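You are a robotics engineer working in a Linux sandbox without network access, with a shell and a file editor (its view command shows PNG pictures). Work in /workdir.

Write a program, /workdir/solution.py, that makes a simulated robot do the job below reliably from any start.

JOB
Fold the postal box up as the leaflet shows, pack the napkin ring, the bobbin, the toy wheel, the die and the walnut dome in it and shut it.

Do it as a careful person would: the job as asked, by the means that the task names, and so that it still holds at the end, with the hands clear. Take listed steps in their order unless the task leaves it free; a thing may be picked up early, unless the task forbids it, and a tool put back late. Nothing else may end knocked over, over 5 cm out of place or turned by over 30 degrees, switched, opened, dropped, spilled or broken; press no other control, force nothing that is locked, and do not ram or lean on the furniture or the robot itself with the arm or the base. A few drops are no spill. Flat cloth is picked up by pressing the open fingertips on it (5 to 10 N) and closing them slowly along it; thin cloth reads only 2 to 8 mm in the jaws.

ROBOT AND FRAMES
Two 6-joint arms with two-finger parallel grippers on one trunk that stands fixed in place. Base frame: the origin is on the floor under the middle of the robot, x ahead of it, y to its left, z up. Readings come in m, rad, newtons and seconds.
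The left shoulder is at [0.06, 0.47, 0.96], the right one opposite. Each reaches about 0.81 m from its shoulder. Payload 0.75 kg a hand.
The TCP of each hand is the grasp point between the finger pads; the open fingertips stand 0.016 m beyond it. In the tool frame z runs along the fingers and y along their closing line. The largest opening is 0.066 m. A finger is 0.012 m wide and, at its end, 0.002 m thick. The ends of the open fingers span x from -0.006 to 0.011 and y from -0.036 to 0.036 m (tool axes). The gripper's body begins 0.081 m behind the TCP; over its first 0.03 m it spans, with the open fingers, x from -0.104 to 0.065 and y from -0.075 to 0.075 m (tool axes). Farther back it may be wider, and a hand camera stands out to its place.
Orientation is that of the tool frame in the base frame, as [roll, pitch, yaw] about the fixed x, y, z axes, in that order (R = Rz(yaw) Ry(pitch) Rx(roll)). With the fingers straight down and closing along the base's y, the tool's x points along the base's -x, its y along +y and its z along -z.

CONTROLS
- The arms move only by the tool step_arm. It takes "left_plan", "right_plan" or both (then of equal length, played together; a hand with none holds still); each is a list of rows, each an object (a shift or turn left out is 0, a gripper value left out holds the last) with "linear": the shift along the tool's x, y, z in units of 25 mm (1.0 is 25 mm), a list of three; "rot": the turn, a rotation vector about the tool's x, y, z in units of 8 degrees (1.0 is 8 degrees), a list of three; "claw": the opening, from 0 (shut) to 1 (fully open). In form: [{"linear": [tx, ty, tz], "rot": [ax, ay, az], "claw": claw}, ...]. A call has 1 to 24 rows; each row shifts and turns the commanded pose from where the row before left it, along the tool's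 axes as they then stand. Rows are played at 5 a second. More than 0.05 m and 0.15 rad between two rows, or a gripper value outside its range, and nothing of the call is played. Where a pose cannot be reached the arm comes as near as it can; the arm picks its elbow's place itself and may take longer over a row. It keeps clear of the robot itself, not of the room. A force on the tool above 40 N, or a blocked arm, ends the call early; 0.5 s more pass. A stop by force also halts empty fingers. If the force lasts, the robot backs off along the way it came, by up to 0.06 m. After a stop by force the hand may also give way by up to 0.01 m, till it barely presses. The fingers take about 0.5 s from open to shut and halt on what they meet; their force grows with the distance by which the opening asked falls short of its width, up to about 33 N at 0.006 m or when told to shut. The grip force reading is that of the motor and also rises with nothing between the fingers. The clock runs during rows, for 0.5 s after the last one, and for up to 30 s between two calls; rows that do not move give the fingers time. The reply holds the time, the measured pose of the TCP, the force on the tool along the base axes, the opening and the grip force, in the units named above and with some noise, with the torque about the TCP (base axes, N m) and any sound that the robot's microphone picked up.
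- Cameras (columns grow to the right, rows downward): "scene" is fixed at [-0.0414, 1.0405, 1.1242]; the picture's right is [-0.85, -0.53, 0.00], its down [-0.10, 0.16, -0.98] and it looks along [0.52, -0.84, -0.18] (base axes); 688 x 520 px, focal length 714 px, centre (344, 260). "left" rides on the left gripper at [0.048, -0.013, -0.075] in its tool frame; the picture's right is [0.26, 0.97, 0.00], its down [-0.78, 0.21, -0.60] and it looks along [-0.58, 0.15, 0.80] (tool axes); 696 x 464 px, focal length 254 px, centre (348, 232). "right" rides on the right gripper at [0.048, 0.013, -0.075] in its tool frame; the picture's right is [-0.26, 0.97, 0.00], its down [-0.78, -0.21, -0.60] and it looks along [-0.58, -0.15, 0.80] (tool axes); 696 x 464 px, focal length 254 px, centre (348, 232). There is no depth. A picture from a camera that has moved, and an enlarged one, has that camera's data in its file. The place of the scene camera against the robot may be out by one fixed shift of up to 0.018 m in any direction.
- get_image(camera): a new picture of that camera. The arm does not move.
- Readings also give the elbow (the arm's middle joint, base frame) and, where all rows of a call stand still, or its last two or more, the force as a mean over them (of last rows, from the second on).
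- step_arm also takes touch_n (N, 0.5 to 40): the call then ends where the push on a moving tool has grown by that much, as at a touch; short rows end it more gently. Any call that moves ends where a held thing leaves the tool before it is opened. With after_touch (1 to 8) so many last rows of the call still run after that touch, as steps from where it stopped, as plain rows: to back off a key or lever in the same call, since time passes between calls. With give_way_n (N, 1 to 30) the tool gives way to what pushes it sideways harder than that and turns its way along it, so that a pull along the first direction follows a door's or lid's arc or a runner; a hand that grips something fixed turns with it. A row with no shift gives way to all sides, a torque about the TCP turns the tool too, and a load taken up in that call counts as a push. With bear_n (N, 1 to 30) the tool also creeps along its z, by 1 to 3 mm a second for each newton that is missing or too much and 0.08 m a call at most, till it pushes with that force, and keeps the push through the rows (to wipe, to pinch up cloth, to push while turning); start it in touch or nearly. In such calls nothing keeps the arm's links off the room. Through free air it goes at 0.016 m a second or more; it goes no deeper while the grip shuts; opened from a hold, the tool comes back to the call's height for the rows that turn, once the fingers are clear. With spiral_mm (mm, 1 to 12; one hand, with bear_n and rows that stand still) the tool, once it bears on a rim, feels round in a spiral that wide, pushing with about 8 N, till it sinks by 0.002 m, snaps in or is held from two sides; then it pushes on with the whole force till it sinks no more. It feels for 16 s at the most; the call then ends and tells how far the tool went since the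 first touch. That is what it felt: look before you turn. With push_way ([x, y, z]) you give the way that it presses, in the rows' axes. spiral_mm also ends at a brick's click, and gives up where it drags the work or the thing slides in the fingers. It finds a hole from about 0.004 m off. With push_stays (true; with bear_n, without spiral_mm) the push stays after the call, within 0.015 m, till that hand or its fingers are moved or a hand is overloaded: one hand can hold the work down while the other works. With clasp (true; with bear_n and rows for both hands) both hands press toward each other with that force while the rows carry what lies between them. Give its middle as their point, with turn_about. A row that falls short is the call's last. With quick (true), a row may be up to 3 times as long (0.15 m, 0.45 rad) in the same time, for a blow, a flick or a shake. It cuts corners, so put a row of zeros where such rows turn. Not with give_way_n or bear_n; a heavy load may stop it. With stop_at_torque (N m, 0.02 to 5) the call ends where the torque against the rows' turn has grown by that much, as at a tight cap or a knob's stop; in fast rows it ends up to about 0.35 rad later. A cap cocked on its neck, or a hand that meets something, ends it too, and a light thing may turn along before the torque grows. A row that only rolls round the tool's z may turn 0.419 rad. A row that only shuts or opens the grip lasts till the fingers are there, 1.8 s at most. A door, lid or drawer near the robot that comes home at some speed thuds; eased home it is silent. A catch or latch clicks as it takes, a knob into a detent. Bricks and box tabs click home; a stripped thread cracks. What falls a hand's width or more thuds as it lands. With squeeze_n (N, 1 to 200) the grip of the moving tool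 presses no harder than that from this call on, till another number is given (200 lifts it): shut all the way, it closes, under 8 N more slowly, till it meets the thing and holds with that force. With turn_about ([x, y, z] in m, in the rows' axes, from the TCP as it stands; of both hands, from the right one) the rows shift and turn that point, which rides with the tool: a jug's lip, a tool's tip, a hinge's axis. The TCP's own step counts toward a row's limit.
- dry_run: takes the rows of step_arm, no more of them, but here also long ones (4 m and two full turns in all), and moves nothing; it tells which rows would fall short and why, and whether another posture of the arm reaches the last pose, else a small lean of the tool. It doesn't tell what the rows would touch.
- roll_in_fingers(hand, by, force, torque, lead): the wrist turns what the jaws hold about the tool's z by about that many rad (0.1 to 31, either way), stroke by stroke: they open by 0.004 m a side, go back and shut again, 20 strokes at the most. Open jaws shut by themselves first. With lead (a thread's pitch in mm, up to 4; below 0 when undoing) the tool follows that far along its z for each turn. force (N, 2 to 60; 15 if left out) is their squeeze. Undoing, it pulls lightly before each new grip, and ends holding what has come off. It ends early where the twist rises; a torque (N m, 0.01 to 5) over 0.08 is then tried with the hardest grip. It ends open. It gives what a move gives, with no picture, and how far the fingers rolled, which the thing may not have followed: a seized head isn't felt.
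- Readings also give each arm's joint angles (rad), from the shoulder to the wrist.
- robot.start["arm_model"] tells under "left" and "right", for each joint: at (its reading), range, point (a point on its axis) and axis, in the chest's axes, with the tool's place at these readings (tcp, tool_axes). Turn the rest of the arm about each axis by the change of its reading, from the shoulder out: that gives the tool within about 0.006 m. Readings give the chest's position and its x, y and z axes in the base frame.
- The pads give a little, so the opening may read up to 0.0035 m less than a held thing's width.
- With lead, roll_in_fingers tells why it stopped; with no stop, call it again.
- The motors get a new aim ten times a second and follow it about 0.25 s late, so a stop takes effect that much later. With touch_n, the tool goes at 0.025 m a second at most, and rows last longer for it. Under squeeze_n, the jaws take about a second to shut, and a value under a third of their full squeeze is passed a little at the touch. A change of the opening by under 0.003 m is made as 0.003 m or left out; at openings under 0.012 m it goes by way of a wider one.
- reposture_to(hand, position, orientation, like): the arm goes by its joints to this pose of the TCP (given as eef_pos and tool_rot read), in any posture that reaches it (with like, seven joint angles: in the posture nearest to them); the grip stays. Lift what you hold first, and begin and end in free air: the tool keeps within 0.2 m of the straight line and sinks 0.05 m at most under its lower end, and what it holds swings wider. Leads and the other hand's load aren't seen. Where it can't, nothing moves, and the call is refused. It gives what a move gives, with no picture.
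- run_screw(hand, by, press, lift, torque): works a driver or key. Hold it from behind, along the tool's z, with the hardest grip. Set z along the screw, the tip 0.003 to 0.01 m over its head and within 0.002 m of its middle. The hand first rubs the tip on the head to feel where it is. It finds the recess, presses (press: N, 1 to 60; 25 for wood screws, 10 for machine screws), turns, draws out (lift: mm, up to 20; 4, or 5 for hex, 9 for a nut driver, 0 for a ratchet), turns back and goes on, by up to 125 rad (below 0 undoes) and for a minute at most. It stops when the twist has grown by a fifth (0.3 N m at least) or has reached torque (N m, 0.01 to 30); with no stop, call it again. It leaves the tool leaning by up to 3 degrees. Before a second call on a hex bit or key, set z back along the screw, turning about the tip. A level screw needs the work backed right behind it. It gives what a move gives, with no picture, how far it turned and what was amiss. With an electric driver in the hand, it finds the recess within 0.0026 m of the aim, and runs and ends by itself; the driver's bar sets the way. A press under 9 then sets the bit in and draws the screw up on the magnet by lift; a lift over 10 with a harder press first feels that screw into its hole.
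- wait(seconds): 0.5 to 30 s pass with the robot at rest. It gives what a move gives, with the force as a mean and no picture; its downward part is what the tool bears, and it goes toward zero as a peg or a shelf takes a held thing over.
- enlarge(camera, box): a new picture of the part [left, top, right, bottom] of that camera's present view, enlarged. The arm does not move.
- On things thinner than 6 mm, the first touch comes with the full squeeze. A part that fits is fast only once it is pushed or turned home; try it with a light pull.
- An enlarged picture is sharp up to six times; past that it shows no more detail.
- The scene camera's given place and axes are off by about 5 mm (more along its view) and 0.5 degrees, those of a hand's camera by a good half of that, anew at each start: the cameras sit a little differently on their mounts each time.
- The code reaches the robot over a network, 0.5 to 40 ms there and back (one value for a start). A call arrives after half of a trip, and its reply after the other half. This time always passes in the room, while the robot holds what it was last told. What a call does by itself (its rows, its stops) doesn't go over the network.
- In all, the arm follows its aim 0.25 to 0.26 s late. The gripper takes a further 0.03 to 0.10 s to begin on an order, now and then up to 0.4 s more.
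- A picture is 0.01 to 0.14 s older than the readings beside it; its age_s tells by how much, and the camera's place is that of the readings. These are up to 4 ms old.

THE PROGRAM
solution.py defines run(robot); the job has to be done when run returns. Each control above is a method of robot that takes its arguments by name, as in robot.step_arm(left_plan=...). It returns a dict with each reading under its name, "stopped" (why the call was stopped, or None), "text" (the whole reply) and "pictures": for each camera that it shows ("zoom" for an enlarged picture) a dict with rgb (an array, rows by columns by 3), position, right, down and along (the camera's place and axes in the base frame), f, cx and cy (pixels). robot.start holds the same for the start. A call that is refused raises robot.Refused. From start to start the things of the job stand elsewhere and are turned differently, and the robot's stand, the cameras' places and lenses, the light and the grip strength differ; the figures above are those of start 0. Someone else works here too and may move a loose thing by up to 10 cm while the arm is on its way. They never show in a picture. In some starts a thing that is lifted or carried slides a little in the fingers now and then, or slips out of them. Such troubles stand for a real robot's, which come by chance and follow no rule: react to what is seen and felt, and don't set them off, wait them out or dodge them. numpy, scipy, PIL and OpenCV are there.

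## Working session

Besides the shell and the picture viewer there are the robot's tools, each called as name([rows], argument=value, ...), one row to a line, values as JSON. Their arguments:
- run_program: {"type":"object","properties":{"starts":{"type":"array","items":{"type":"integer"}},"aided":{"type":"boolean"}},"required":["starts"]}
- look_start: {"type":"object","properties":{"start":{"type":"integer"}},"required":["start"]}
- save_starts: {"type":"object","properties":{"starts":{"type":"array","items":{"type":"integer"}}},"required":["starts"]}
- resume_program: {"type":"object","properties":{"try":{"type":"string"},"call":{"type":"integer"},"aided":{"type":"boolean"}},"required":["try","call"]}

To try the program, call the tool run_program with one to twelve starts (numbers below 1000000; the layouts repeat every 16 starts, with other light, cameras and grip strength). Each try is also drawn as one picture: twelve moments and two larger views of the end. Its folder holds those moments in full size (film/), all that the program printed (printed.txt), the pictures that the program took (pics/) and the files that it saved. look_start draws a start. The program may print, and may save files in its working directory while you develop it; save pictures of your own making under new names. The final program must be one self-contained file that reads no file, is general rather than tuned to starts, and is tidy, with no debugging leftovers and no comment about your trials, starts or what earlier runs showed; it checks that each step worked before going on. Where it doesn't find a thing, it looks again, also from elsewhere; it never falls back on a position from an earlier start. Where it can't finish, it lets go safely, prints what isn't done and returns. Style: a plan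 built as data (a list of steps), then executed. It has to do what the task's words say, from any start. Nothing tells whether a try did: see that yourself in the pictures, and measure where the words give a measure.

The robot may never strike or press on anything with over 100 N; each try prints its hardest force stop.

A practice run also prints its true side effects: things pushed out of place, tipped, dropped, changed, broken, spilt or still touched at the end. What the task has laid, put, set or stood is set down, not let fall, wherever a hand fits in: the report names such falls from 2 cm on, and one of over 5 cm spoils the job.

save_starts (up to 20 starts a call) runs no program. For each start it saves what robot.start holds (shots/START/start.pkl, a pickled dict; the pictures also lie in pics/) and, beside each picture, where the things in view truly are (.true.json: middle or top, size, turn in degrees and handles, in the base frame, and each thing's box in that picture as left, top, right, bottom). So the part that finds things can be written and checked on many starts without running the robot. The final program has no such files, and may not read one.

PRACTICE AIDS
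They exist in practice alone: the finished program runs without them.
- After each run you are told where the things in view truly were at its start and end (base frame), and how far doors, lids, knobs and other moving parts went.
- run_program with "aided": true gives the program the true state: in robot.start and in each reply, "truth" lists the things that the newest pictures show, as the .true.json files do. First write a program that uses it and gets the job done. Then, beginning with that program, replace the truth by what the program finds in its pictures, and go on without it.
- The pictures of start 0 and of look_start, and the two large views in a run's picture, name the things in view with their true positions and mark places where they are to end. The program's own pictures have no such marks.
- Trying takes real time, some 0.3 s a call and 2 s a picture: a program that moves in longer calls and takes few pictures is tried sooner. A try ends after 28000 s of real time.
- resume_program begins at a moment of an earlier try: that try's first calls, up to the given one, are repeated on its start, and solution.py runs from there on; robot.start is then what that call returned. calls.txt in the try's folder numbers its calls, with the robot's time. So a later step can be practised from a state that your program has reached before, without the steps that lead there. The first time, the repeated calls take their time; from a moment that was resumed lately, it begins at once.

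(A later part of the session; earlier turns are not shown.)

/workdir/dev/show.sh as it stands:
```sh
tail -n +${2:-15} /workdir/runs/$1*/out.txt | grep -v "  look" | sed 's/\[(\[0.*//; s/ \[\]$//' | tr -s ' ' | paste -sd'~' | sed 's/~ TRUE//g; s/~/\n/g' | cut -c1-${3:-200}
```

run_program(starts=[14], aided=true)

```text
start 14: the program ran to its end; ended at 229 s after 172 calls; force stops 4, the hardest at 50 N; side effects: none; picture: runs/023_start14/film.png
truly, at the start (base frame, m): postal box middle [0.531, -0.196, 0.741], turned -175.0 degrees; napkin ring middle [0.456, 0.033, 0.754], turned -90.0 degrees; postal box inside top [0.531, -0.197, 0.743], turned -175.0 degrees; bobbin middle [0.549, 0.169, 0.756], turned -86.0 degrees; toy wheel middle [0.604, 0.059, 0.75], turned -82.0 degrees; die middle [0.572, 0.23, 0.755], turned -72.0 degrees; walnut dome middle [0.642, 0.137, 0.754], turned -84.0 degrees; postal box right side middle [0.428, -0.205, 0.741], turned to 0.0 degrees (shut 90.0, open 0.0); postal box right front ear middle [0.418, -0.095, 0.741], turned to -0.0 degrees (shut 90.0, open 0.0); postal box right back ear middle [0.438, -0.312, 0.741], turned to 0.0 degrees (shut 90.0, open 0.0); postal box front wall middle [0.521, -0.088, 0.741], turned to -0.0 degrees (shut 90.0, open 0.0); postal box wall top middle [0.519, -0.063, 0.741], turned to 0.0 degrees (shut 90.0, open 0.0); postal box inner wall middle [0.517, -0.039, 0.741], turned to 0.0 degrees (shut 90.0, open 0.0); postal box back wall middle [0.54, -0.304, 0.741], turned to -0.0 degrees (shut 90.0, open 0.0); brass corner pin middle [0.347, 0.433, 0.788], turned -90.0 degrees; brass corner pin middle [0.299, 0.433, 0.788], turned -90.0 degrees
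truly, at the end (base frame, m): postal box middle [0.496, -0.285, 0.741], turned -180.0 degrees; napkin ring middle [0.456, 0.033, 0.754], turned -90.0 degrees; postal box inside top [0.496, -0.287, 0.743], turned -180.0 degrees; bobbin middle [0.549, 0.169, 0.756], turned -86.0 degrees; toy wheel middle [0.604, 0.059, 0.75], turned -82.0 degrees; die middle [0.572, 0.23, 0.755], turned -72.0 degrees; walnut dome middle [0.642, 0.137, 0.754], turned -84.0 degrees; postal box right side middle [0.392, -0.285, 0.742], turned to 0.4 degrees (shut 90.0, open 0.0); postal box front wall middle [0.495, -0.177, 0.742], turned to 0.5 degrees (shut 90.0, open 0.0); postal box back wall middle [0.496, -0.394, 0.742], turned to 0.1 degrees (shut 90.0, open 0.0); postal box right front ear middle [0.392, -0.175, 0.742], turned to 0.3 degrees (shut 90.0, open 0.0); postal box right back ear middle [0.393, -0.393, 0.742], turned to 0.7 degrees (shut 90.0, open 0.0); postal box left side middle [0.595, -0.285, 0.754], turned to 34.8 degrees (shut 90.0, open 0.0); postal box wall top middle [0.495, -0.152, 0.742], turned to -0.1 degrees (shut 90.0, open 0.0); postal box inner wall middle [0.495, -0.128, 0.742], turned to -0.0 degrees (shut 90.0, open 0.0); postal box left front ear middle [0.595, -0.175, 0.754], turned to -0.2 degrees (shut 90.0, open 0.0)
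truly, parts that move: postal box right side turns from 90 (shut) to 0 (open) degrees: 0 at the start, -11.9 to 0.5 on the way, 0.4 at the end; postal box right front ear turns from 90 (shut) to 0 (open) degrees: -0 at the start, -0 to 0.3 on the way, 0.3 at the end; postal box right back ear turns from 90 (shut) to 0 (open) degrees: 0 at the start, 0 to 1.1 on the way, 0.7 at the end; postal box front wall turns from 90 (shut) to 0 (open) degrees: -0 at the start, -0 to 1 on the way, 0.5 at the end; postal box wall top turns from 90 (shut) to 0 (open) degrees: 0 at the start, -0.1 to 0 on the way, -0.1 at the end; postal box inner wall turns from 90 (shut) to 0 (open) degrees: 0 at the start, -0.1 to 0 on the way, -0 at the end; postal box back wall turns from 90 (shut) to 0 (open) degrees: -0 at the start, -0 to 0.8 on the way, 0.1 at the end; postal box left side turns from 90 (shut) to 0 (open) degrees: 0 at the start, 0 to 74.1 on the way, 34.8 at the end
```

```bash
cd /workdir; bash dev/show.sh 023 3 170
```

```text
 TRUE {}  {}  {}  {}  {} 
dragged tip [-77.8 16. 1.2] err [ 9.1 -0.2 -0.3] [-0.1 -0.4 0.6] F [ 6. -6.6 7.9] T [ 0.04 -0.04 0.02] w 4.1 0.2
dragged tip [-109.1 22.8 1. ] err [ 4.9 0.4 -0.5] [-0.1 -0.4 0.2] F [ 6.1 -5.6 11. ] T [ 0.1 -0.04 0.03] w 4.1 0.2
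dragged tip [-138.7 28.9 1.1] err [ 2.3 0.3 -0.4] [-0.3 -0.4 0.2] F [ 5.6 -4.3 11.4] T [ 0.1 -0.12 0.01] w 4.1 0.0
dragged tip [-166.8 35.6 1.1] err [ 1.4 0.5 -0.4] [0.2 0.1 0.2] F [ 5.9 -5.3 11.7] T [ 0.07 -0.16 0.03] w 4.1 0.1
hand moved [-0.01574381 -0.10847704 0.00010251] {} 
PINCH left side 1 16 27 16 16 {}  {} 
 press: in -17.4 -0.3 al -2.9 out 48.6 0.3 F -1 4 28 T -1.18 w 66.0 S 0 e 2.2 b -2 
 sq: in -14.4 -0.4 al -3.9 out 45.1 0.6 F -3 4 29 T -1.21 w 59.6 S 14 e 2.2 b -2 
 5: in -16.5 -0.1 al -4.5 out 42.5 7.2 F 14 1 20 T -0.69 w 59.1 S 15 e 2.5 b 2 
 11: in -17.6 0.3 al -4.8 out 40.0 12.9 F 17 1 24 T -0.80 w 58.4 S 15 e 2.0 b 4 
 16: in -18.0 0.7 al -5.0 out 37.7 18.6 F 17 0 26 T -0.66 w 57.7 S 15 e 2.0 b 4  {'left side': 25}  {'left side': 6} 
 REST {'left side': 6}
PINCH left side 0 40 20 11 18 {'left side': 6}  {'left side': 6} 
 press: in -16.7 -0.5 al -0.3 out 49.3 0.6 F -13 7 20 T -0.68 w 66.0 S 0 e 1.2 b -4 
 sq: in -12.6 -0.6 al -2.8 out 47.2 0.7 F -9 5 20 T -0.73 w 59.8 S 9 e 1.7 b -4 
 5: in -13.4 -0.1 al -3.4 out 45.5 7.6 F 12 3 16 T -0.46 w 59.1 S 9 e 2.0 b -2 
 13: in -15.9 -0.0 al -3.9 out 40.7 15.6 F 12 1 17 T -0.60 w 58.0 S 9 e 1.4 b -0 
 21: in -15.6 0.7 al -4.1 out 36.2 23.3 F 10 1 16 T -0.25 w 55.4 S 8 e 1.1 b 2 
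 29: in -14.3 0.9 al -4.6 out 30.6 28.7 F 11 -0 17 T -0.18 w 51.3 S 7 e 1.1 b 4 
 35: in -11.8 1.0 al -4.9 out 27.6 31.0 F 11 -1 23 T -0.20 w 47.8 S 8 e 1.4 b 2 
 40: in -11.8 0.9 al -5.8 out 22.8 32.6 F 12 0 20 T 0.04 w 44.9 S 8 e 2.8 b 2  {'left side': 55}  {'left side': 25, 'front wall': 1} 
 REST {'left side': 25} {'left side': 25, 'front wall': 1} 
ROLL left side 24 138 22
 press: in -22.0 -0.7 al -1.1 out 44.0 2.4 F -4 4 25 T -1.08 w 66.0 S 1 e 1.1 b -7 
 9 38 o 57.2: in -20.2 -0.2 al -2.2 out 38.0 11.9 F 10 1 14 T -0.46 w 58.9 S 4 e 1.5 b -3 
 22 59 o 52.6: in -26.0 0.5 al -3.6 out 24.3 22.6 F 11 -1 14 T -0.34 w 53.8 S 3 e 2.6 b 0 
 26 84 o 40.0: in -24.7 0.9 al -2.7 out 12.5 21.9 F 10 -0 17 T -0.11 w 41.4 S 5 e 1.5 b 2 
 26 111 o 20.6: in -27.6 0.6 al -2.0 out 4.1 19.2 F 15 -2 20 T -0.13 w 35.4 S 12 e 1.2 b 2  {'left side': 54, 'front wall': 1} 
 26 138 o 15.2: in -30.8 0.7 al -2.1 out 1.0 19.3 F 11 -1 22 T -0.09 w 35.4 S 12 e 1.5 b 1  {'left side': 54, 'front wall': 1}  {'left side': 28} 
 REST {'left side': 68} {'left side': 28} 
ROLL left side 73 138 48
 press: in -48.3 -0.4 al -0.4 out 17.7 2.2 F -12 8 21 T -0.75 w 66.0 S 0 e 1.0 b -3 
 9 83 o 56.8: in -45.1 0.1 al -2.1 out 13.4 12.5 F 11 3 16 T -0.35 w 59.3 S 7 e 2.3 b -0 
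 22 98 o 53.2: in -51.0 0.5 al -4.1 out -0.5 23.0 F 11 -0 17 T -0.43 w 54.1 S 0 e 1.9 b 2 
 26 111 o 45.1: in -50.2 0.7 al -3.6 out -8.8 23.8 F 10 -1 17 T -0.16 w 46.0 S 4 e 1.2 b 3 
 26 125 o 39.8: in -49.6 1.2 al -3.5 out -11.8 22.7 F 13 -2 20 T 0.10 w 42.1 S 7 e 0.8 b 3  {'left side': 74, 'right back ear': 1} 
 26 138 o 34.2: in -50.5 0.9 al -2.9 out -19.3 19.1 F 13 -1 18 T -0.20 w 34.7 S 3 e 0.7 b 5  {'left side': 66}  {'left side': 37} 
 REST {'left side': 73}
PINCH right side 1 16 27 16 16 {'right back ear': 1, 'left side': 37}  {'right back ear': 1, 'left side': 37} 
 press: in -15.2 0.0 al -1.0 out 50.8 1.2 F -4 -1 22 T -0.35 w 66.0 S 1 e 0.9 b 6 
 adj: in -15.1 -0.3 al -1.1 out 50.9 1.7 F -2 -0 26 T -0.86 w 66.0 S 0 e 0.9 b 7 
 adj: in -15.2 -0.6 al -1.6 out 50.8 0.5 F -6 0 34 T -0.30 w 66.0 S 1 e 1.1 b 2 
 adj: in -15.0 -0.4 al -1.4 out 51.0 1.1 F -1 -4 23 T -0.47 w 66.0 S 1 e 0.9 b 4 
 adj: in -15.2 -0.6 al -1.4 out 50.7 0.3 F -2 -3 36 T -0.23 w 66.0 S 0 e 1.0 b -1 
 sq: in -14.9 -0.5 al -1.2 out 50.8 -0.1 F -2 -2 34 T -0.10 w 65.8 S 15 e 0.6 b -1 
 5: in -13.6 -0.4 al -0.6 out 29.5 4.6 F 3 -3 24 T -0.63 w 43.2 S 0 e 3.4 b 1 
 11: in -5.1 -0.2 al -0.6 out 3.1 4.0 F -3 -1 14 T 0.12 w 8.3 S 2 e 2.9 b 9  {'right side': -1, 'left side': 36, 'right back ear': 1} 
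FAILED the right arm was stopped in row 2 (right hand): the force on the tool passed its limit at 50 N (the readings are from after the stop); the commanded pose is now t
PINCH right side 0 40 20 11 18 {'right side': -1, 'left side': 35}  {'right side': -1, 'left side': 35} 
 press: in -16.4 -0.2 al 0.2 out 49.4 1.1 F -7 1 17 T 0.02 w 65.8 S 0 e 0.8 b 3 
 sq: in -15.1 -0.5 al -0.0 out 48.6 0.8 F -5 2 22 T -0.25 w 63.7 S 9 e 0.6 b 3 
 5: in -13.0 -0.0 al -0.5 out 38.8 6.8 F -0 1 18 T -0.65 w 52.0 S 1 e 1.6 b 4 
 13: in -9.2 -0.1 al -1.6 out 22.4 9.7 F 1 1 18 T -0.43 w 32.4 S 0 e 1.5 b 6 
 21: in -4.5 0.0 al -2.6 out 0.6 4.9 F 0 2 19 T -0.04 w 5.5 S 0 e 1.4 b 6  {'right side': -1, 'left side': 35} 
FAILED the right arm was stopped in row 2 (right hand): the force on the tool passed its limit at 46 N (the readings are from after the stop); the commanded pose is now t
ROLL right side 44 138 30
 press: in -30.7 -0.3 al 0.1 out 35.3 2.8 F -4 1 17 T -0.62 w 66.0 S 0 e 0.5 b 2 
 9 68 o 49.3: in -27.9 -0.6 al -0.4 out 19.8 9.7 F 7 -2 24 T -0.59 w 48.3 S 0 e 0.5 b -0 
 22 104 o 31.3: in -27.8 -0.7 al -0.4 out -2.0 12.3 F 17 -3 28 T -0.17 w 27.6 S 0 e 1.6 b -5 
FAILED the right arm was stopped in row 2 (right hand): the force on the tool passed its limit at 40 N (the readings are from after the stop); the commanded pose is now t
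ROLL right side 44 138 30
 press: in -29.5 -0.4 al -0.5 out 36.5 2.7 F -2 -2 21 T -0.78 w 66.0 S 1 e 0.6 b -1 
 9 66 o 49.8: in -27.1 -0.4 al -0.3 out 23.1 10.4 F 11 -4 25 T -0.56 w 50.8 S 0 e 0.3 b -4 
 22 99 o 34.3: in -31.2 -0.5 al 0.1 out 0.9 14.6 F 15 -3 26 T -0.21 w 34.3 S 0 e 1.9 b -7 
 26 117 o 26.2: in -33.3 -0.4 al 0.2 out -9.9 13.4 F 15 -3 23 T -0.14 w 25.8 S 0 e 1.8 b -9 
 26 127 o 23.5: in -33.4 -0.4 al 0.1 out -14.7 11.4 F 10 -1 21 T -0.13 w 20.7 S 0 e 1.2 b -9  {'left side': 35} 
 26 138 o 20.7: in -33.6 -0.3 al 0.2 out -14.8 11.5 F 8 -0 20 T -0.06 w 20.7 S 0 e 0.9 b -10  {'left side': 35}  {'left side': 35} 
 REST {'right side': 64} {'left side': 35} 
ROLL right side 65 138 43
 press: in -42.9 -0.4 al -0.5 out 23.1 2.8 F -1 -2 17 T -0.73 w 66.0 S 0 e 0.6 b 4 
 9 75 o 56.8: in -41.3 -0.4 al -0.5 out 14.6 11.0 F 6 -2 23 T -0.71 w 56.6 S 0 e 0.6 b 2 
 22 90 o 53.4: in -42.2 -0.4 al -0.4 out 8.2 22.0 F 17 -4 29 T -0.43 w 54.1 S 0 e 1.2 b -3 
 26 106 o 43.9: in -45.2 -0.4 al -0.3 out -7.8 19.9 F 15 -3 26 T -0.27 w 41.2 S 0 e 1.7 b -7 
 26 122 o 36.3: in -46.3 -0.2 al -0.4 out -14.4 17.7 F 15 -2 23 T -0.17 w 35.2 S 0 e 1.3 b -9  {'left side': 35} 
 26 138 o 30.4: in -46.1 -0.4 al -0.2 out -19.1 15.2 F 12 -3 21 T -0.18 w 29.9 S 0 e 1.0 b -9  {'left side': 35} 
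FAILED the right arm was stopped in row 2 (right hand): the force on the tool passed its limit at 40 N (the readings are from after the stop); the commanded pose is now t
```

```bash
cd /workdir; ls; ls src dev runs; wc -l src/*.py dev/*.py; cat solution.py
```

```text
dev
pics
runs
shots
solution.py
src
start0
summ.py
dev:
__pycache__
base.py
cal1.pkl
cal1.py
cal2.py
cal3.py
card.py
env1.py
exp.py
fing1.py
geo1.py
geo2.py
geo3.py
id.py
id2.py
id3.py
jl.py
mont.py
mount.py
prim.py
prim2.py
prim3.py
show.sh
true_poses.npy

runs:
002_start13
003_start14
004_start14
005_start14
006_start0
006_start14
007_start14
008_start14
009_start14
010_start14
011_start14
012_start14
013_start14
014_start14
015_start14
016_start14
016_start30
017_start14
018_start14
019_start14
020_start14
021_start14
021_start3
022_start14
023_start14

src:
a_math.py
b_card.py
c_vision.py
d_arm.py
   63 src/a_math.py
   94 src/b_card.py
  164 src/c_vision.py
  201 src/d_arm.py
   73 dev/base.py
   17 dev/cal1.py
   34 dev/cal2.py
   21 dev/cal3.py
  141 dev/card.py
   29 dev/env1.py
   68 dev/exp.py
   54 dev/fing1.py
   44 dev/geo1.py
   13 dev/geo2.py
   23 dev/geo3.py
   26 dev/id.py
   26 dev/id2.py
    7 dev/id3.py
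   18 dev/jl.py
   13 dev/mont.py
   15 dev/mount.py
  132 dev/prim.py
   31 dev/prim2.py
   82 dev/prim3.py
 1389 total
import sys; sys.path.insert(0,'/workdir/dev')
from prim3 import *
def run(robot):
    w=World(robot); a=w.arms['right']; h='right'
    try:
        for at,z,y in (((-.05,0,.16),(0,0,-1),(1,0,0)),((-.12,.03,.12),(.3,-.3,-1),(1,-1,0)),((-.2,0.03,.1),(0,-.3,-1),(0,-1,0)),((-.2,0.05,.08),(0,.3,-1),(0,-1,0))):
            a.swing(a.joints_for(*w.W(*tool(at,z,y)))); w.look(h,reaches=(32,32,24,16,10,6,4,3))
        drag(w,h,(-60,10),np.array([-.015,-.11,0]),y=(0,-1,0))
        Lever(w,'left side',30,-1,10,see=((0,-80,20),.09)).ladder(138)
        Lever(w,'right side',0,1,0,see=((0,80,20),.09)).ladder(138)
    finally: w.done()
```

```bash
cd /workdir; cat src/a_math.py src/b_card.py src/c_vision.py
```

```text
import re

import cv2
import numpy as np
from scipy.optimize import least_squares
from scipy.spatial.transform import Rotation

MM = 1e-3
DEG = np.pi / 180
X_, Y_, UP = np.eye(3)
TABLE = 0.74                    # height of the table top
HALF = 1.5 * MM                 # half the thickness of the card


class Failed(Exception):
    """A step could not be carried out."""


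def cross(a, b):
    return np.array([a[1] * b[2] - a[2] * b[1], a[2] * b[0] - a[0] * b[2], a[0] * b[1] - a[1] * b[0]])


def skew(v):
    return np.array([[0, -v[2], v[1]], [v[2], 0, -v[0]], [-v[1], v[0], 0]])


def turn(v):
    """Rotation matrix of a rotation vector."""
    angle = np.sqrt(v[0] ** 2 + v[1] ** 2 + v[2] ** 2)
    if angle < 1e-12:
        return np.eye(3)
    k = skew(np.asarray(v) / angle)
    return np.eye(3) + np.sin(angle) * k + (1 - np.cos(angle)) * k @ k


def turn_of(R):
    """Rotation vector of a rotation matrix."""
    return Rotation.from_matrix(R).as_rotvec()


def unit(v):
    v = np.asarray(v, float)
    return v / np.linalg.norm(v)


def wrap(a):
    return (a + np.pi) % (2 * np.pi) - np.pi


def axes(z, y):
    """Tool orientation with the fingers along z, closing as nearly along y as can be."""
    z = unit(z)
    y = unit(y - z * (y @ z))
    return np.column_stack([cross(y, z), y, z])


def inside(poly, pts):
    """Which of the 2D points lie in the polygon."""
    a, b = poly[None], np.roll(poly, -1, 0)[None]
    x, y = pts[:, 0, None], pts[:, 1, None]
    dy = b[..., 1] - a[..., 1]
    at = a[..., 0] + (y - a[..., 1]) * (b[..., 0] - a[..., 0]) / np.where(dy == 0, 1, dy)
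    return (((a[..., 1] > y) != (b[..., 1] > y)) & (x < at)).sum(1) % 2 == 1


# ---------------------------------------------------------------- the blank
# Box frame: origin in the middle of the base, x towards the front wall, y towards the right side.

def make_panels():
    panels = {}

    def add(name, parent, hinge, out, outline, creases):
        out = np.array([*out, 0.0])
        panels[name] = dict(parent=parent, at=np.array([*hinge, 0]) * MM, out=out, axis=cross(out, UP),
                            poly=np.array(outline, float) * MM, creases=creases)

    def both(half):
        return half + [(u, -v) for u, v in half[::-1]]

    def one(half, s):
        return [(u, s * v) for u, v in half]

    add("base", None, (0, 0), (1, 0), both([(86.7, 81.5), (-86.6, 81.5)]), {0, 1, 2, 3})
    for s, side in ((1, "right"), (-1, "left")):
        add(f"{side} side", "base", (0, s * 81.5), (0, s),
            one([(83, 81.5), (83, 124.5), (-83, 124.5), (-83, 81.5)], s), {0, 2, 3})
        add(f"{side} front ear", f"{side} side", (83.2, s * 103.5), (1, 0),
            one([(83, 84.7), (138.4, 84.7), (138.4, 112.1), (118, 122.4), (83, 122.4)], s), {4})
        add(f"{side} back ear", f"{side} side", (-83.2, s * 103.5), (-1, 0),
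            one([(-83, 84.7), (-132.3, 84.7), (-132.3, 112.4), (-112.7, 122.5), (-83, 122.5)], s), {4})
    add("front wall", "base", (86.7, 0), (1, 0), both([(86.7, 81.5), (92, 82.7), (129.5, 82.7)]), {2, 5})
    add("wall top", "front wall", (129.5, 0), (1, 0), both([(129.5, 78.8), (136.5, 78.7)]), {1, 3})
    add("inner wall", "wall top", (136.5, 0), (1, 0),
        both([(136.5, 78.6), (176.4, 75.8), (176.4, 62), (179.4, 60), (179.4, 29), (176.4, 27)]), {11})
    add("back wall", "base", (-86.6, 0), (-1, 0), both([(-86.6, 81.6), (-129.7, 81.6)]), {1, 3})
    add("lid", "back wall", (-129.7, 0), (-1, 0), both([(-129.7, 77.5), (-292.4, 77.5)]), {0, 1, 2, 3})
    for s, side in ((1, "right"), (-1, "left")):
        add(f"{side} lid wing", "lid", (-211, s * 77), (0, s),
            one([(-134.6, 77.5), (-136.1, 84.2), (-140.7, 91.2), (-148, 97.6), (-158.1, 104.6), (-173, 112),
                 (-270.9, 112), (-285.1, 77.5)], s), {7})
    add("lid flap", "lid", (-292.4, 0), (-1, 0), both([(-292.4, 72.7), (-326.4, 59.9)]), {3})
    return panels


PANELS = make_panels()
NAMES = list(PANELS)
SLOTS = [np.array([(77.6, s * 26.4), (81.8, s * 26.4), (81.8, s * 63), (77.6, s * 63)]) * MM for s in (1, -1)]


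def carried_by(name):
    """Indices of the panels that move when this one turns."""
    out = [NAMES.index(name)]
    for other, panel in PANELS.items():
        if panel["parent"] == name:
            out += carried_by(other)
    return out


def make_edge_points(step=3.5 * MM):
    """Points on the cut edges of the flat blank, with their outward normals and panel indices."""
    rows = []
    for k, panel in enumerate(PANELS.values()):
        loops = [(panel["poly"], panel["creases"], 1)] + [(slot, (), -1) for slot in SLOTS if k == 0]
        for poly, creases, sense in loops:
            ahead = np.roll(poly, -1, 0)
            sense *= np.sign((poly[:, 0] * ahead[:, 1] - poly[:, 1] * ahead[:, 0]).sum())
            for i, (a, b) in enumerate(zip(poly, ahead)):
                length = np.linalg.norm(b - a)
                if i in creases or length < 4 * MM:
                    continue
                t, n = (b - a) / length, max(1, round((length - 2 * MM) / step))
                for j in range(n):
                    u, v = a + t * (MM + (length - 2 * MM) * (j + 0.5) / n)
                    rows.append((u, v, 0, t[1] * sense, -t[0] * sense, 0, k))
    rows = np.array(rows)
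    return rows[:, :3], rows[:, 3:6], rows[:, 6].astype(int)


CARRIED = {name: carried_by(name) for name in NAMES}
EDGE_AT, EDGE_OUT, EDGE_PANEL = make_edge_points()


def panel_frames(angles):
    """For each panel, the (R, t) that takes a point of the flat blank to the box frame."""
    frames = {"base": (np.eye(3), np.zeros(3))}
    for name, panel in list(PANELS.items())[1:]:
        R0, t0 = frames[panel["parent"]]
        R = turn(panel["axis"] * angles.get(name, 0.0))
        frames[name] = (R0 @ R, t0 + R0 @ (panel["at"] - R @ panel["at"]))
    return frames


def crease(name, angles):
    """A panel's crease in the box frame: middle, direction of the unfolded panel, its inner normal, axis."""
    panel = PANELS[name]
    R, t = panel_frames(angles)[panel["parent"]]
    return R @ panel["at"] + t, R @ panel["out"], R[:, 2], R @ panel["axis"]


# ---------------------------------------------------------------- pictures

def nominal_mount(hand):
    """Place and axes (right, down, along) of a hand camera in its tool frame."""
    s = 1 if hand == "right" else -1
    along = unit([-0.5772, -0.1528 * s, 0.8022])
    right = unit([-0.256 * s, 0.9667, 0])
    right = unit(right - along * (right @ along))
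    return np.array([48.2, 12.7 * s, -75.0]) * MM, np.column_stack([right, cross(along, right), along])


def stated_camera(pic):
    U, _, V = np.linalg.svd(np.column_stack([pic["right"], pic["down"], pic["along"]]))
    return np.array(pic["position"], float), U @ V


def project(pic, c, R, pts):
    """Pixels and depths of points seen from a camera at c with axes R."""
    Y = (pts - c) @ R
    centre = np.array([pic["cx"], pic["cy"]]) - 0.5
    return centre + pic["f"] * Y[..., :2] / np.maximum(Y[..., 2:], 1e-4), Y[..., 2]


def profiles(image, px, normals, offsets):
    """Image values along short lines across an edge."""
    total = 0
    for side in (-1, 0, 1):
        start = px + side * normals[:, ::-1] * [1, -1]
        mx, my = [(start[:, j, None] + normals[:, j, None] * offsets).astype("f4") for j in (0, 1)]
        total = total + cv2.remap(image, mx, my, cv2.INTER_CUBIC, borderMode=cv2.BORDER_REPLICATE)
    return total / 3


def image_normals(px, ahead, outside):
    t = ahead - px
    n = (t / np.linalg.norm(t, axis=1)[:, None])[:, ::-1] * [1, -1]
    return n * np.sign(((outside - px) * n).sum(1))[:, None]


def finger_outline(opening):
    """Points on the fingers' silhouette (tool frame), points just ahead of them, and points inside."""
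    rows = []
    for s in (1, -1):
        a, a2, b, b2, c = (np.array([x, s * (opening / MM / 2 + y), z]) * MM for x, y, z in (
            (7.6, 2.77, 16), (15.13, 18.76, -21.1), (-2.08, 0.2, 16), (-20.83, 5.36, -36.1), (7.6, 0.2, 16)))
        for p, q, ts in ((a, a2, np.linspace(0.1, 1, 10)), (b, b2, np.linspace(0.1, 1, 10)),
                         (c, b, np.linspace(0.3, 0.7, 4))):
            rows += [(p + (q - p) * t, p + (q - p) * (t + 0.01), (a2 + b2 + b + c) / 4) for t in ts]
    return np.array(rows).transpose(1, 0, 2)


def fit_mount(pic, hand, opening):
    """Where the hand camera really sits, from the fingers in its picture; with the share that fitted."""
    c0, R0 = nominal_mount(hand)
    pts, ahead, within = finger_outline(opening)
    grey = pic["rgb"].astype("f4").mean(2)

    def pixels(d, p):
        return project(pic, c0 + d[:3] * MM, R0 @ turn(d[3:] * 1e-3), p)[0]

    d = np.zeros(6)
    for reach in (18, 12, 6, 4, 3):
        px = pixels(d, pts)
        n = -image_normals(px, pixels(d, ahead), pixels(d, within))
        offsets = np.arange(-reach - 1, reach + 1.1, 0.25)
        values = profiles(grey, px, n, offsets)
        rise = (values[:, 8:] - values[:, :-8]) * (values[:, :-8] < 75)
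        found = rise.max(1) > 20
        edge = px + n * offsets[4:-4][rise.argmax(1)][:, None]
        fit = least_squares(lambda x: np.r_[((pixels(x, pts) - edge) * n).sum(1) * found, x * 0.1], d,
                            loss="soft_l1" if reach > 6 else "cauchy", f_scale=2 if reach > 6 else 0.5)
        d = fit.x
    return (c0 + d[:3] * MM, R0 @ turn(d[3:] * 1e-3)), np.mean(found & (np.abs(fit.fun[:-6]) < 0.5))


def place_edges(frames, eye, which=slice(None)):
    """Edge points on the faces turned to the eye, with outward and face normals, and how squarely they are seen."""
    k = EDGE_PANEL[which]
    Rs = np.array([frames[name][0] for name in NAMES])[k]
    pts = np.einsum("nij,nj->ni", Rs, EDGE_AT[which]) + np.array([frames[name][1] for name in NAMES])[k]
    sight = eye - pts
    facing = (sight * Rs[:, :, 2]).sum(1) / np.linalg.norm(sight, axis=1)
    pts += Rs[:, :, 2] * (np.sign(facing) * HALF)[:, None]
    return pts, np.einsum("nij,nj->ni", Rs, EDGE_OUT[which]), Rs[:, :, 2], np.abs(facing)


def unhidden(frames, eye, pts, own):
    """Which points no other panel hides from the eye."""
    free = np.ones(len(pts), bool)
    for k, name in enumerate(NAMES):
        R, t = frames[name]
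        a, b = (pts - t) @ R, (eye - t) @ R
        s = (np.sign(b[2]) * HALF * 0.9 - a[:, 2]) / (b[2] - a[:, 2] + 1e-12)
        i = np.flatnonzero((s > 0) & (s < 1) & (own != k) & free)
        if len(i):
            free[i[inside(PANELS[name]["poly"], (a[i] + s[i, None] * (b - a[i]))[:, :2])]] = False
    return free


class View:
    """A picture prepared for fitting the card's edges."""

    def __init__(self, pic):
        self.pic = pic
        rgb = pic["rgb"].astype("f4")
        self.card = cv2.GaussianBlur(rgb[..., 0] - 0.5 * rgb[..., 2], (0, 0), 0.6)
        black = (rgb.max(2) < 75) & (rgb[..., 0] - rgb[..., 2] < 8 + 0.2 * rgb[..., 0])
        black = cv2.morphologyEx(black.astype("u1"), cv2.MORPH_OPEN, np.ones((7, 7), "u1"))
        self.robot = cv2.dilate(black, np.ones((9, 9), "u1")).astype("f4")

    def edges(self, c, R, angles):
        """The edge points in sight: indices, pixels and outward normals in the picture."""
        frames = panel_frames(angles)
        pts, out, face, facing = place_edges(frames, c)
        px, depth = project(self.pic, c, R, pts)
        size = np.array(self.card.shape[::-1])
        i = np.flatnonzero((facing > 0.12) & (depth > 0.02) & (px > 4).all(1) & (px < size - 5).all(1))
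        i = i[self.robot[px[i, 1].astype(int), px[i, 0].astype(int)] == 0]
        i = i[unhidden(frames, c, pts[i], EDGE_PANEL[i])]
        ahead = project(self.pic, c, R, pts[i] + np.cross(face[i], out[i]) * MM)[0]
        return i, px[i], image_normals(px[i], ahead, project(self.pic, c, R, pts[i] + out[i] * MM)[0])

    def steps(self, px, n, reach):
        """How strongly the card ends at each offset across the given edge points."""
        offsets = np.arange(-reach - 1, reach + 1.1, 0.25)
        values = profiles(self.card, px, n, offsets)
        offsets = offsets[4:-4]
        return offsets, (values[:, :-8] - values[:, 8:]) * (profiles(self.robot, px, n, offsets) < 0.5)

    def fit(self, c, R, angles, free, prior, reaches):
        """Refine the camera's pose in the box frame and the free angles; prior is their covariance."""
        angles, x, info = dict(angles), np.zeros(len(prior)), np.linalg.inv(prior)
        for reach in reaches:
            i, px, n = self.edges(c, R, angles)
            if len(i) < 8:
                return None
            offsets, drop = self.steps(px, n, reach)
            j = (np.minimum(drop, 60) * np.exp(-0.72 * (offsets / reach) ** 2)).argmax(1)
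            row = np.arange(len(j))
            for _ in range(10):
                on = drop[row, np.minimum(j + 1, len(offsets) - 1)] > drop[row, j]
                j = j + on - (~on & (drop[row, np.maximum(j - 1, 0)] > drop[row, j]))
            edge, trust = px + n * offsets[j][:, None], np.clip((drop[row, j] - 6) / 15, 0, 1)
            for _ in range(4):
                pts = place_edges(panel_frames(angles), c, i)[0]
                px, depth = project(self.pic, c, R, pts)
                miss = ((edge - px) * n).sum(1)
                slope = np.c_[n, -(n * ((pts - c) @ R)[:, :2]).sum(1) / depth] * (self.pic["f"] / depth)[:, None] @ R.T
                columns = [-slope, -np.cross(pts - c, slope)]
                for name in free:
                    at, _, _, axis = crease(name, angles)
                    moved = np.isin(EDGE_PANEL[i], CARRIED[name])
                    columns.append(((np.cross(axis, pts - at) * slope).sum(1) * moved)[:, None])
                J = np.hstack(columns)
                weight = trust / (1 + (5 * miss / reach) ** 2) ** 2 / (1 + reach / 4) ** 2
                normal = J.T @ (J * weight[:, None]) + info
                d = np.linalg.solve(normal, J.T @ (weight * miss) - info @ x)
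                x, c, R = x + d, c + d[:3], turn(d[3:6]) @ R
                for name, change in zip(free, d[6:]):
                    angles[name] = angles.get(name, 0.0) + change
        good = (np.abs(miss) < 1.2) & (trust > 0.3)
        return dict(c=c, R=R, angles=angles, x=x, cov=np.linalg.inv(normal), good=good, panel=EDGE_PANEL[i])
```

```bash
cd /workdir; cat src/d_arm.py
```

```text
# ---------------------------------------------------------------- the arms

JOINTS = [0, 1, 3, 4, 5, 6]     # the six real joints among the seven readings
STIFFNESS = np.array([43, 265, 227, 10.4, 37, 10.4])            # N m / rad
DRAG = np.array([2, 20, 7, 3, 5, 3]) * 1e-3                     # lag of a joint that moves on, rad
PRESSED_DRAG = np.array([2, 10, 5, 3, 5, 3]) * 1e-3             # the same while a press takes the arm's weight
PRESSED_BIAS = np.array([0, 16, -6, 0, 0, 0]) * 1e-3
OPEN = 0.066                    # largest opening
TIP = np.array([2.75, 0, 16]) * MM                              # between the fingertips, tool frame


def shoulder(hand):
    return np.array([0.06, 0.47 if hand == "left" else -0.47, 0.96])


def forward(hand, q):
    """TCP, tool axes and Jacobian at these joint angles."""
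    s = -1 if hand == "left" else 1
    p, R, points, spin = shoulder(hand), np.eye(3), [], []
    links = ((0, 0, 0), (0.06, 0, 0.3), (0, 0, 0.3), (0, 0, 0), (0, 0, 0), (0, 0, 0.2))
    for angle, axis, link in zip(q, (s * UP, Y_, Y_, s * UP, Y_, s * UP), links):
        points.append(p)
        spin.append(R @ axis)
        R = R @ turn(axis * angle)
        p = p + R @ link
    return p, R, np.vstack([np.cross(spin, p - np.array(points)).T, np.array(spin).T])


def inverse(hand, p, R):
    """Joint angles (elbow up, wrist bent down) for tool poses; NaN where they are out of reach."""
    s = -1 if hand == "left" else 1
    w = p - 0.2 * R[..., 2] - shoulder(hand)
    r = np.hypot(w[..., 0], w[..., 1])
    far, upper, bend = np.hypot(r, w[..., 2]), np.hypot(0.06, 0.3), np.arctan2(0.06, 0.3)
    with np.errstate(invalid="ignore"):
        lift = np.arctan2(r, w[..., 2]) - np.arccos((upper ** 2 + far ** 2 - 0.09) / (2 * upper * far)) - bend
        elbow = np.pi - np.arccos((upper ** 2 + 0.09 - far ** 2) / (0.6 * upper)) + bend
    waist = np.arctan2(w[..., 1], w[..., 0])
    cw, sw, ce, se = np.cos(waist), np.sin(waist), np.cos(lift + elbow), np.sin(lift + elbow)
    forearm = np.stack([np.stack(row, -1) for row in (
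        (cw * ce, sw * ce, -se), (-sw, cw, 0 * cw), (cw * se, sw * se, ce))], -2)
    M = forearm @ R
    return np.stack([s * waist, lift, elbow, s * np.arctan2(M[..., 1, 2], M[..., 0, 2]),
                     np.arccos(np.clip(M[..., 2, 2], -1, 1)), s * np.arctan2(M[..., 2, 1], -M[..., 2, 0])], -1)


class Arm:
    """One arm: its readings, its calibration, and moves that allow for its joints' friction."""

    def __init__(self, robot, hand, errors):
        self.robot, self.hand = robot, hand
        self.errors = errors    # joint offsets, tool shift, base shift, and what is left over near here
        self.read(robot.start)
        sag = self.q[[1, 2, 4]].sum() - np.pi                   # the hand starts out told to point straight down
        self.command = forward(hand, (self.q - sag * np.array([0, 0.65, 0.3, 0, 0.05, 0])) * [1, 1, 1, 0, 1, 1])[:2]
        self.goal = self.q.copy()
        self.opening = OPEN
        self.sense = np.zeros(6)                                # the way that each joint last moved
        self.bias = np.array([0, -18, 0, 0, 0, 0]) * 1e-3       # lag that is left in free air
        self.trim = np.zeros(6)                                 # lag that is left under a press
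        self.boost = 0.0                                        # force that a press has fallen short by
        self.travel = 0.0
        self.mount = nominal_mount(hand)

    def read(self, reply):
        h = self.hand
        R = Rotation.from_euler("xyz", reply[h + "_tool_rot"]).as_matrix()
        self.q = inverse(h, np.array(reply[h + "_eef_pos"]), R)
        joints = np.array(reply[h + "_joint angles"])[JOINTS]
        if not np.abs(self.q - joints).max() < 0.02:
            self.q = joints
        self.force = np.array(reply.get(h + "_mean force", reply[h + "_force"]))
        self.torque = np.array(reply[h + "_wrist_torque"])
        self.width = reply[h + "_grip_width"]
        self.squeeze = reply[h + "_finger_force"]
        self.text = reply["text"]

    def pose(self, q=None):
        """Best estimate of the true TCP and tool axes."""
        e = self.errors
        p, R, _ = forward(self.hand, (self.q if q is None else q) + e[:6])
        return p + R @ e[6:9] + e[9:12] + e[12:15], turn(e[15:18]) @ R

    def tip(self, finger=0):
        """Where a fingertip (1 or -1 along the tool's y), or the point between them, is."""
        p, R = self.pose()
        return p + R @ (TIP + Y_ * finger * self.width / 2)

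    def joints_for(self, p, R):
        e = self.errors
        R = turn(-e[15:18]) @ R
        return inverse(self.hand, p - R @ e[6:9] - e[9:12] - e[12:15], R) - e[:6]

    def rows(self, q, opening, force=0.0, finger=0):
        """Rows that lead on to these joint angles, with what friction and a press on a fingertip ask for."""
        change = q - self.goal
        self.sense = np.clip(self.sense + change / 0.002, -1, 1)
        self.travel += np.abs(change).max()
        self.goal = q
        aim = q + self.bias + DRAG * self.sense
        if force:
            _, R, J = forward(self.hand, q)
            load = -J.T @ np.r_[UP, cross(R @ (TIP + Y_ * finger * opening / 2), UP)] / STIFFNESS
            aim += load * force + load * self.boost * [1, 1, 1, 0, 0, 0] + self.trim
            aim += min(force / 14, 1) * (PRESSED_BIAS + (PRESSED_DRAG - DRAG) * self.sense)
        p, R, _ = forward(self.hand, aim)
        (p0, R0), rows = self.command, []
        shift, spin = p - p0, turn_of(R0.T @ R)
        n = int(max(np.linalg.norm(shift) / 0.049, np.linalg.norm(spin) / 0.145)) + 1
        for k in range(n):
            rows.append({"linear": (R0.T @ shift / n / 0.025).tolist(), "rot": (spin / n / (8 * DEG)).tolist()})
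            if opening != self.opening:
                rows[-1]["claw"] = float(np.clip((self.opening + (opening - self.opening) * (k + 1) / n) / OPEN, 0, 1))
            R0 = R0 @ turn(spin / n)
        self.command, self.opening = (p, R), opening
        return rows

    def play(self, path, **options):
        """Go through a list of aims. Card that leaves the fingers is no reason to stay stopped."""
        path = list(path)
        while path:
            rows, ends = [], []
            while len(ends) < len(path) and len(rows) < 19:
                rows += self.rows(*path[len(ends)])
                ends.append(len(rows))
            reply = self.robot.step_arm(**{self.hand + "_plan": rows}, **options)
            self.read(reply)
            done = len(ends)
            if reply["stopped"]:
                self.command, self.goal = forward(self.hand, self.q)[:2], self.q.copy()
                if "left the tool" not in reply["stopped"]:
                    raise Failed(f"the {self.hand} arm was {reply['stopped']}")
                row = re.search(r"row (\d+)", reply["stopped"])
                done, self.opening = np.searchsorted(ends, int(row[1]) if row else len(rows)), self.width
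            del path[:done]

    def line(self, poses, opening, step, spin):
        """Joint angles and openings along straight lines through poses, each (p, R) or (p, R, opening)."""
        (p0, R0), o0, path = self.pose(self.goal), self.opening, []
        for p, R, *given in poses:
            o = given[0] if given else o0 if opening is None else opening
            w = turn_of(R0.T @ R)
            n = int(max(np.linalg.norm(p - p0) / step, np.linalg.norm(w) / spin)) + 1
            for t in np.arange(1, n + 1) / n:
                q = self.joints_for(p0 + (p - p0) * t, R0 @ turn(w * t))
                if np.isnan(q).any():
                    raise Failed(f"out of the {self.hand} arm's reach")
                path.append((q, o if t == 1 else o0 + (o - o0) * t))
            p0, R0, o0 = p, R, o
        return path

    def learn(self, start):
        """After a move in free air, take the lag that is left into the joints' bias."""
        moved = (np.abs(self.q - start) > 0.004) & (np.abs(self.sense) == 1)
        self.bias += np.where(moved, 0.8, 0.5) * np.clip(self.goal - self.q, -0.03, 0.03)

    def move(self, poses, opening=None, step=6 * MM, spin=3 * DEG, rest=1, free=False, **options):
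        """Go along straight lines through true tool poses."""
        start, path = self.q, self.line(poses, opening, step, spin)
        self.trim, self.boost = np.zeros(6), 0.0
        self.play(path + path[-1:] * rest, **options)
        if free:
            self.learn(start)

    def press(self, poses, force, finger=0, opening=None, step=6 * MM, spin=3 * DEG, **options):
        """Go through poses while a fingertip bears down; what is amiss is made up for in the next call."""
        if not self.trim.any():
            self.sense[1:3] = 0
        self.play([(*point, force, finger) for point in self.line(poses, opening, step, spin)], **options)
        J, miss = forward(self.hand, self.q)[2], self.goal - self.q
        miss -= np.linalg.lstsq(J, np.eye(6)[2] * (J[2] @ miss), rcond=0.01)[0]
        self.trim = np.clip(self.trim + 0.6 * miss, -0.06, 0.06)
        self.boost = np.clip(self.boost + 0.6 * (force - self.force[2]), -10, 10)

    def swing(self, q, opening=None):
        """A move by the joints, in free air."""
        start, q0 = self.q, self.goal
        reach = np.abs(q - q0) * [1, 1, 1, 0.6, 0.6, 0.6]
        n = int(reach.max() / 0.07) + 1
        opening = self.opening if opening is None else opening
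        ts = (1 - np.cos(np.pi * np.arange(1, n + 2) / (n + 1))) / 2
        self.play([(q0 + (q - q0) * t, opening) for t in [*ts, 1]])
        self.learn(start)

    def settle(self, p, R, within=0.8 * MM, tries=3):
        """Come to rest at a pose in free air."""
        for _ in range(tries):
            self.move([(p, R)], free=True)
            now, axes_now = self.pose()
            if np.linalg.norm(now - p) < within and np.linalg.norm(turn_of(axes_now @ R.T)) < 0.7 * DEG:
                break

    def grip(self, opening, **options):
        rows = [{"linear": [0, 0, 0], "claw": opening / OPEN}, {"linear": [0, 0, 0]}]
        reply = self.robot.step_arm(**{self.hand + "_plan": rows}, **options)
        self.read(reply)
        self.opening = opening
        if reply["stopped"]:
            self.command, self.goal = forward(self.hand, self.q)[:2], self.q.copy()
```

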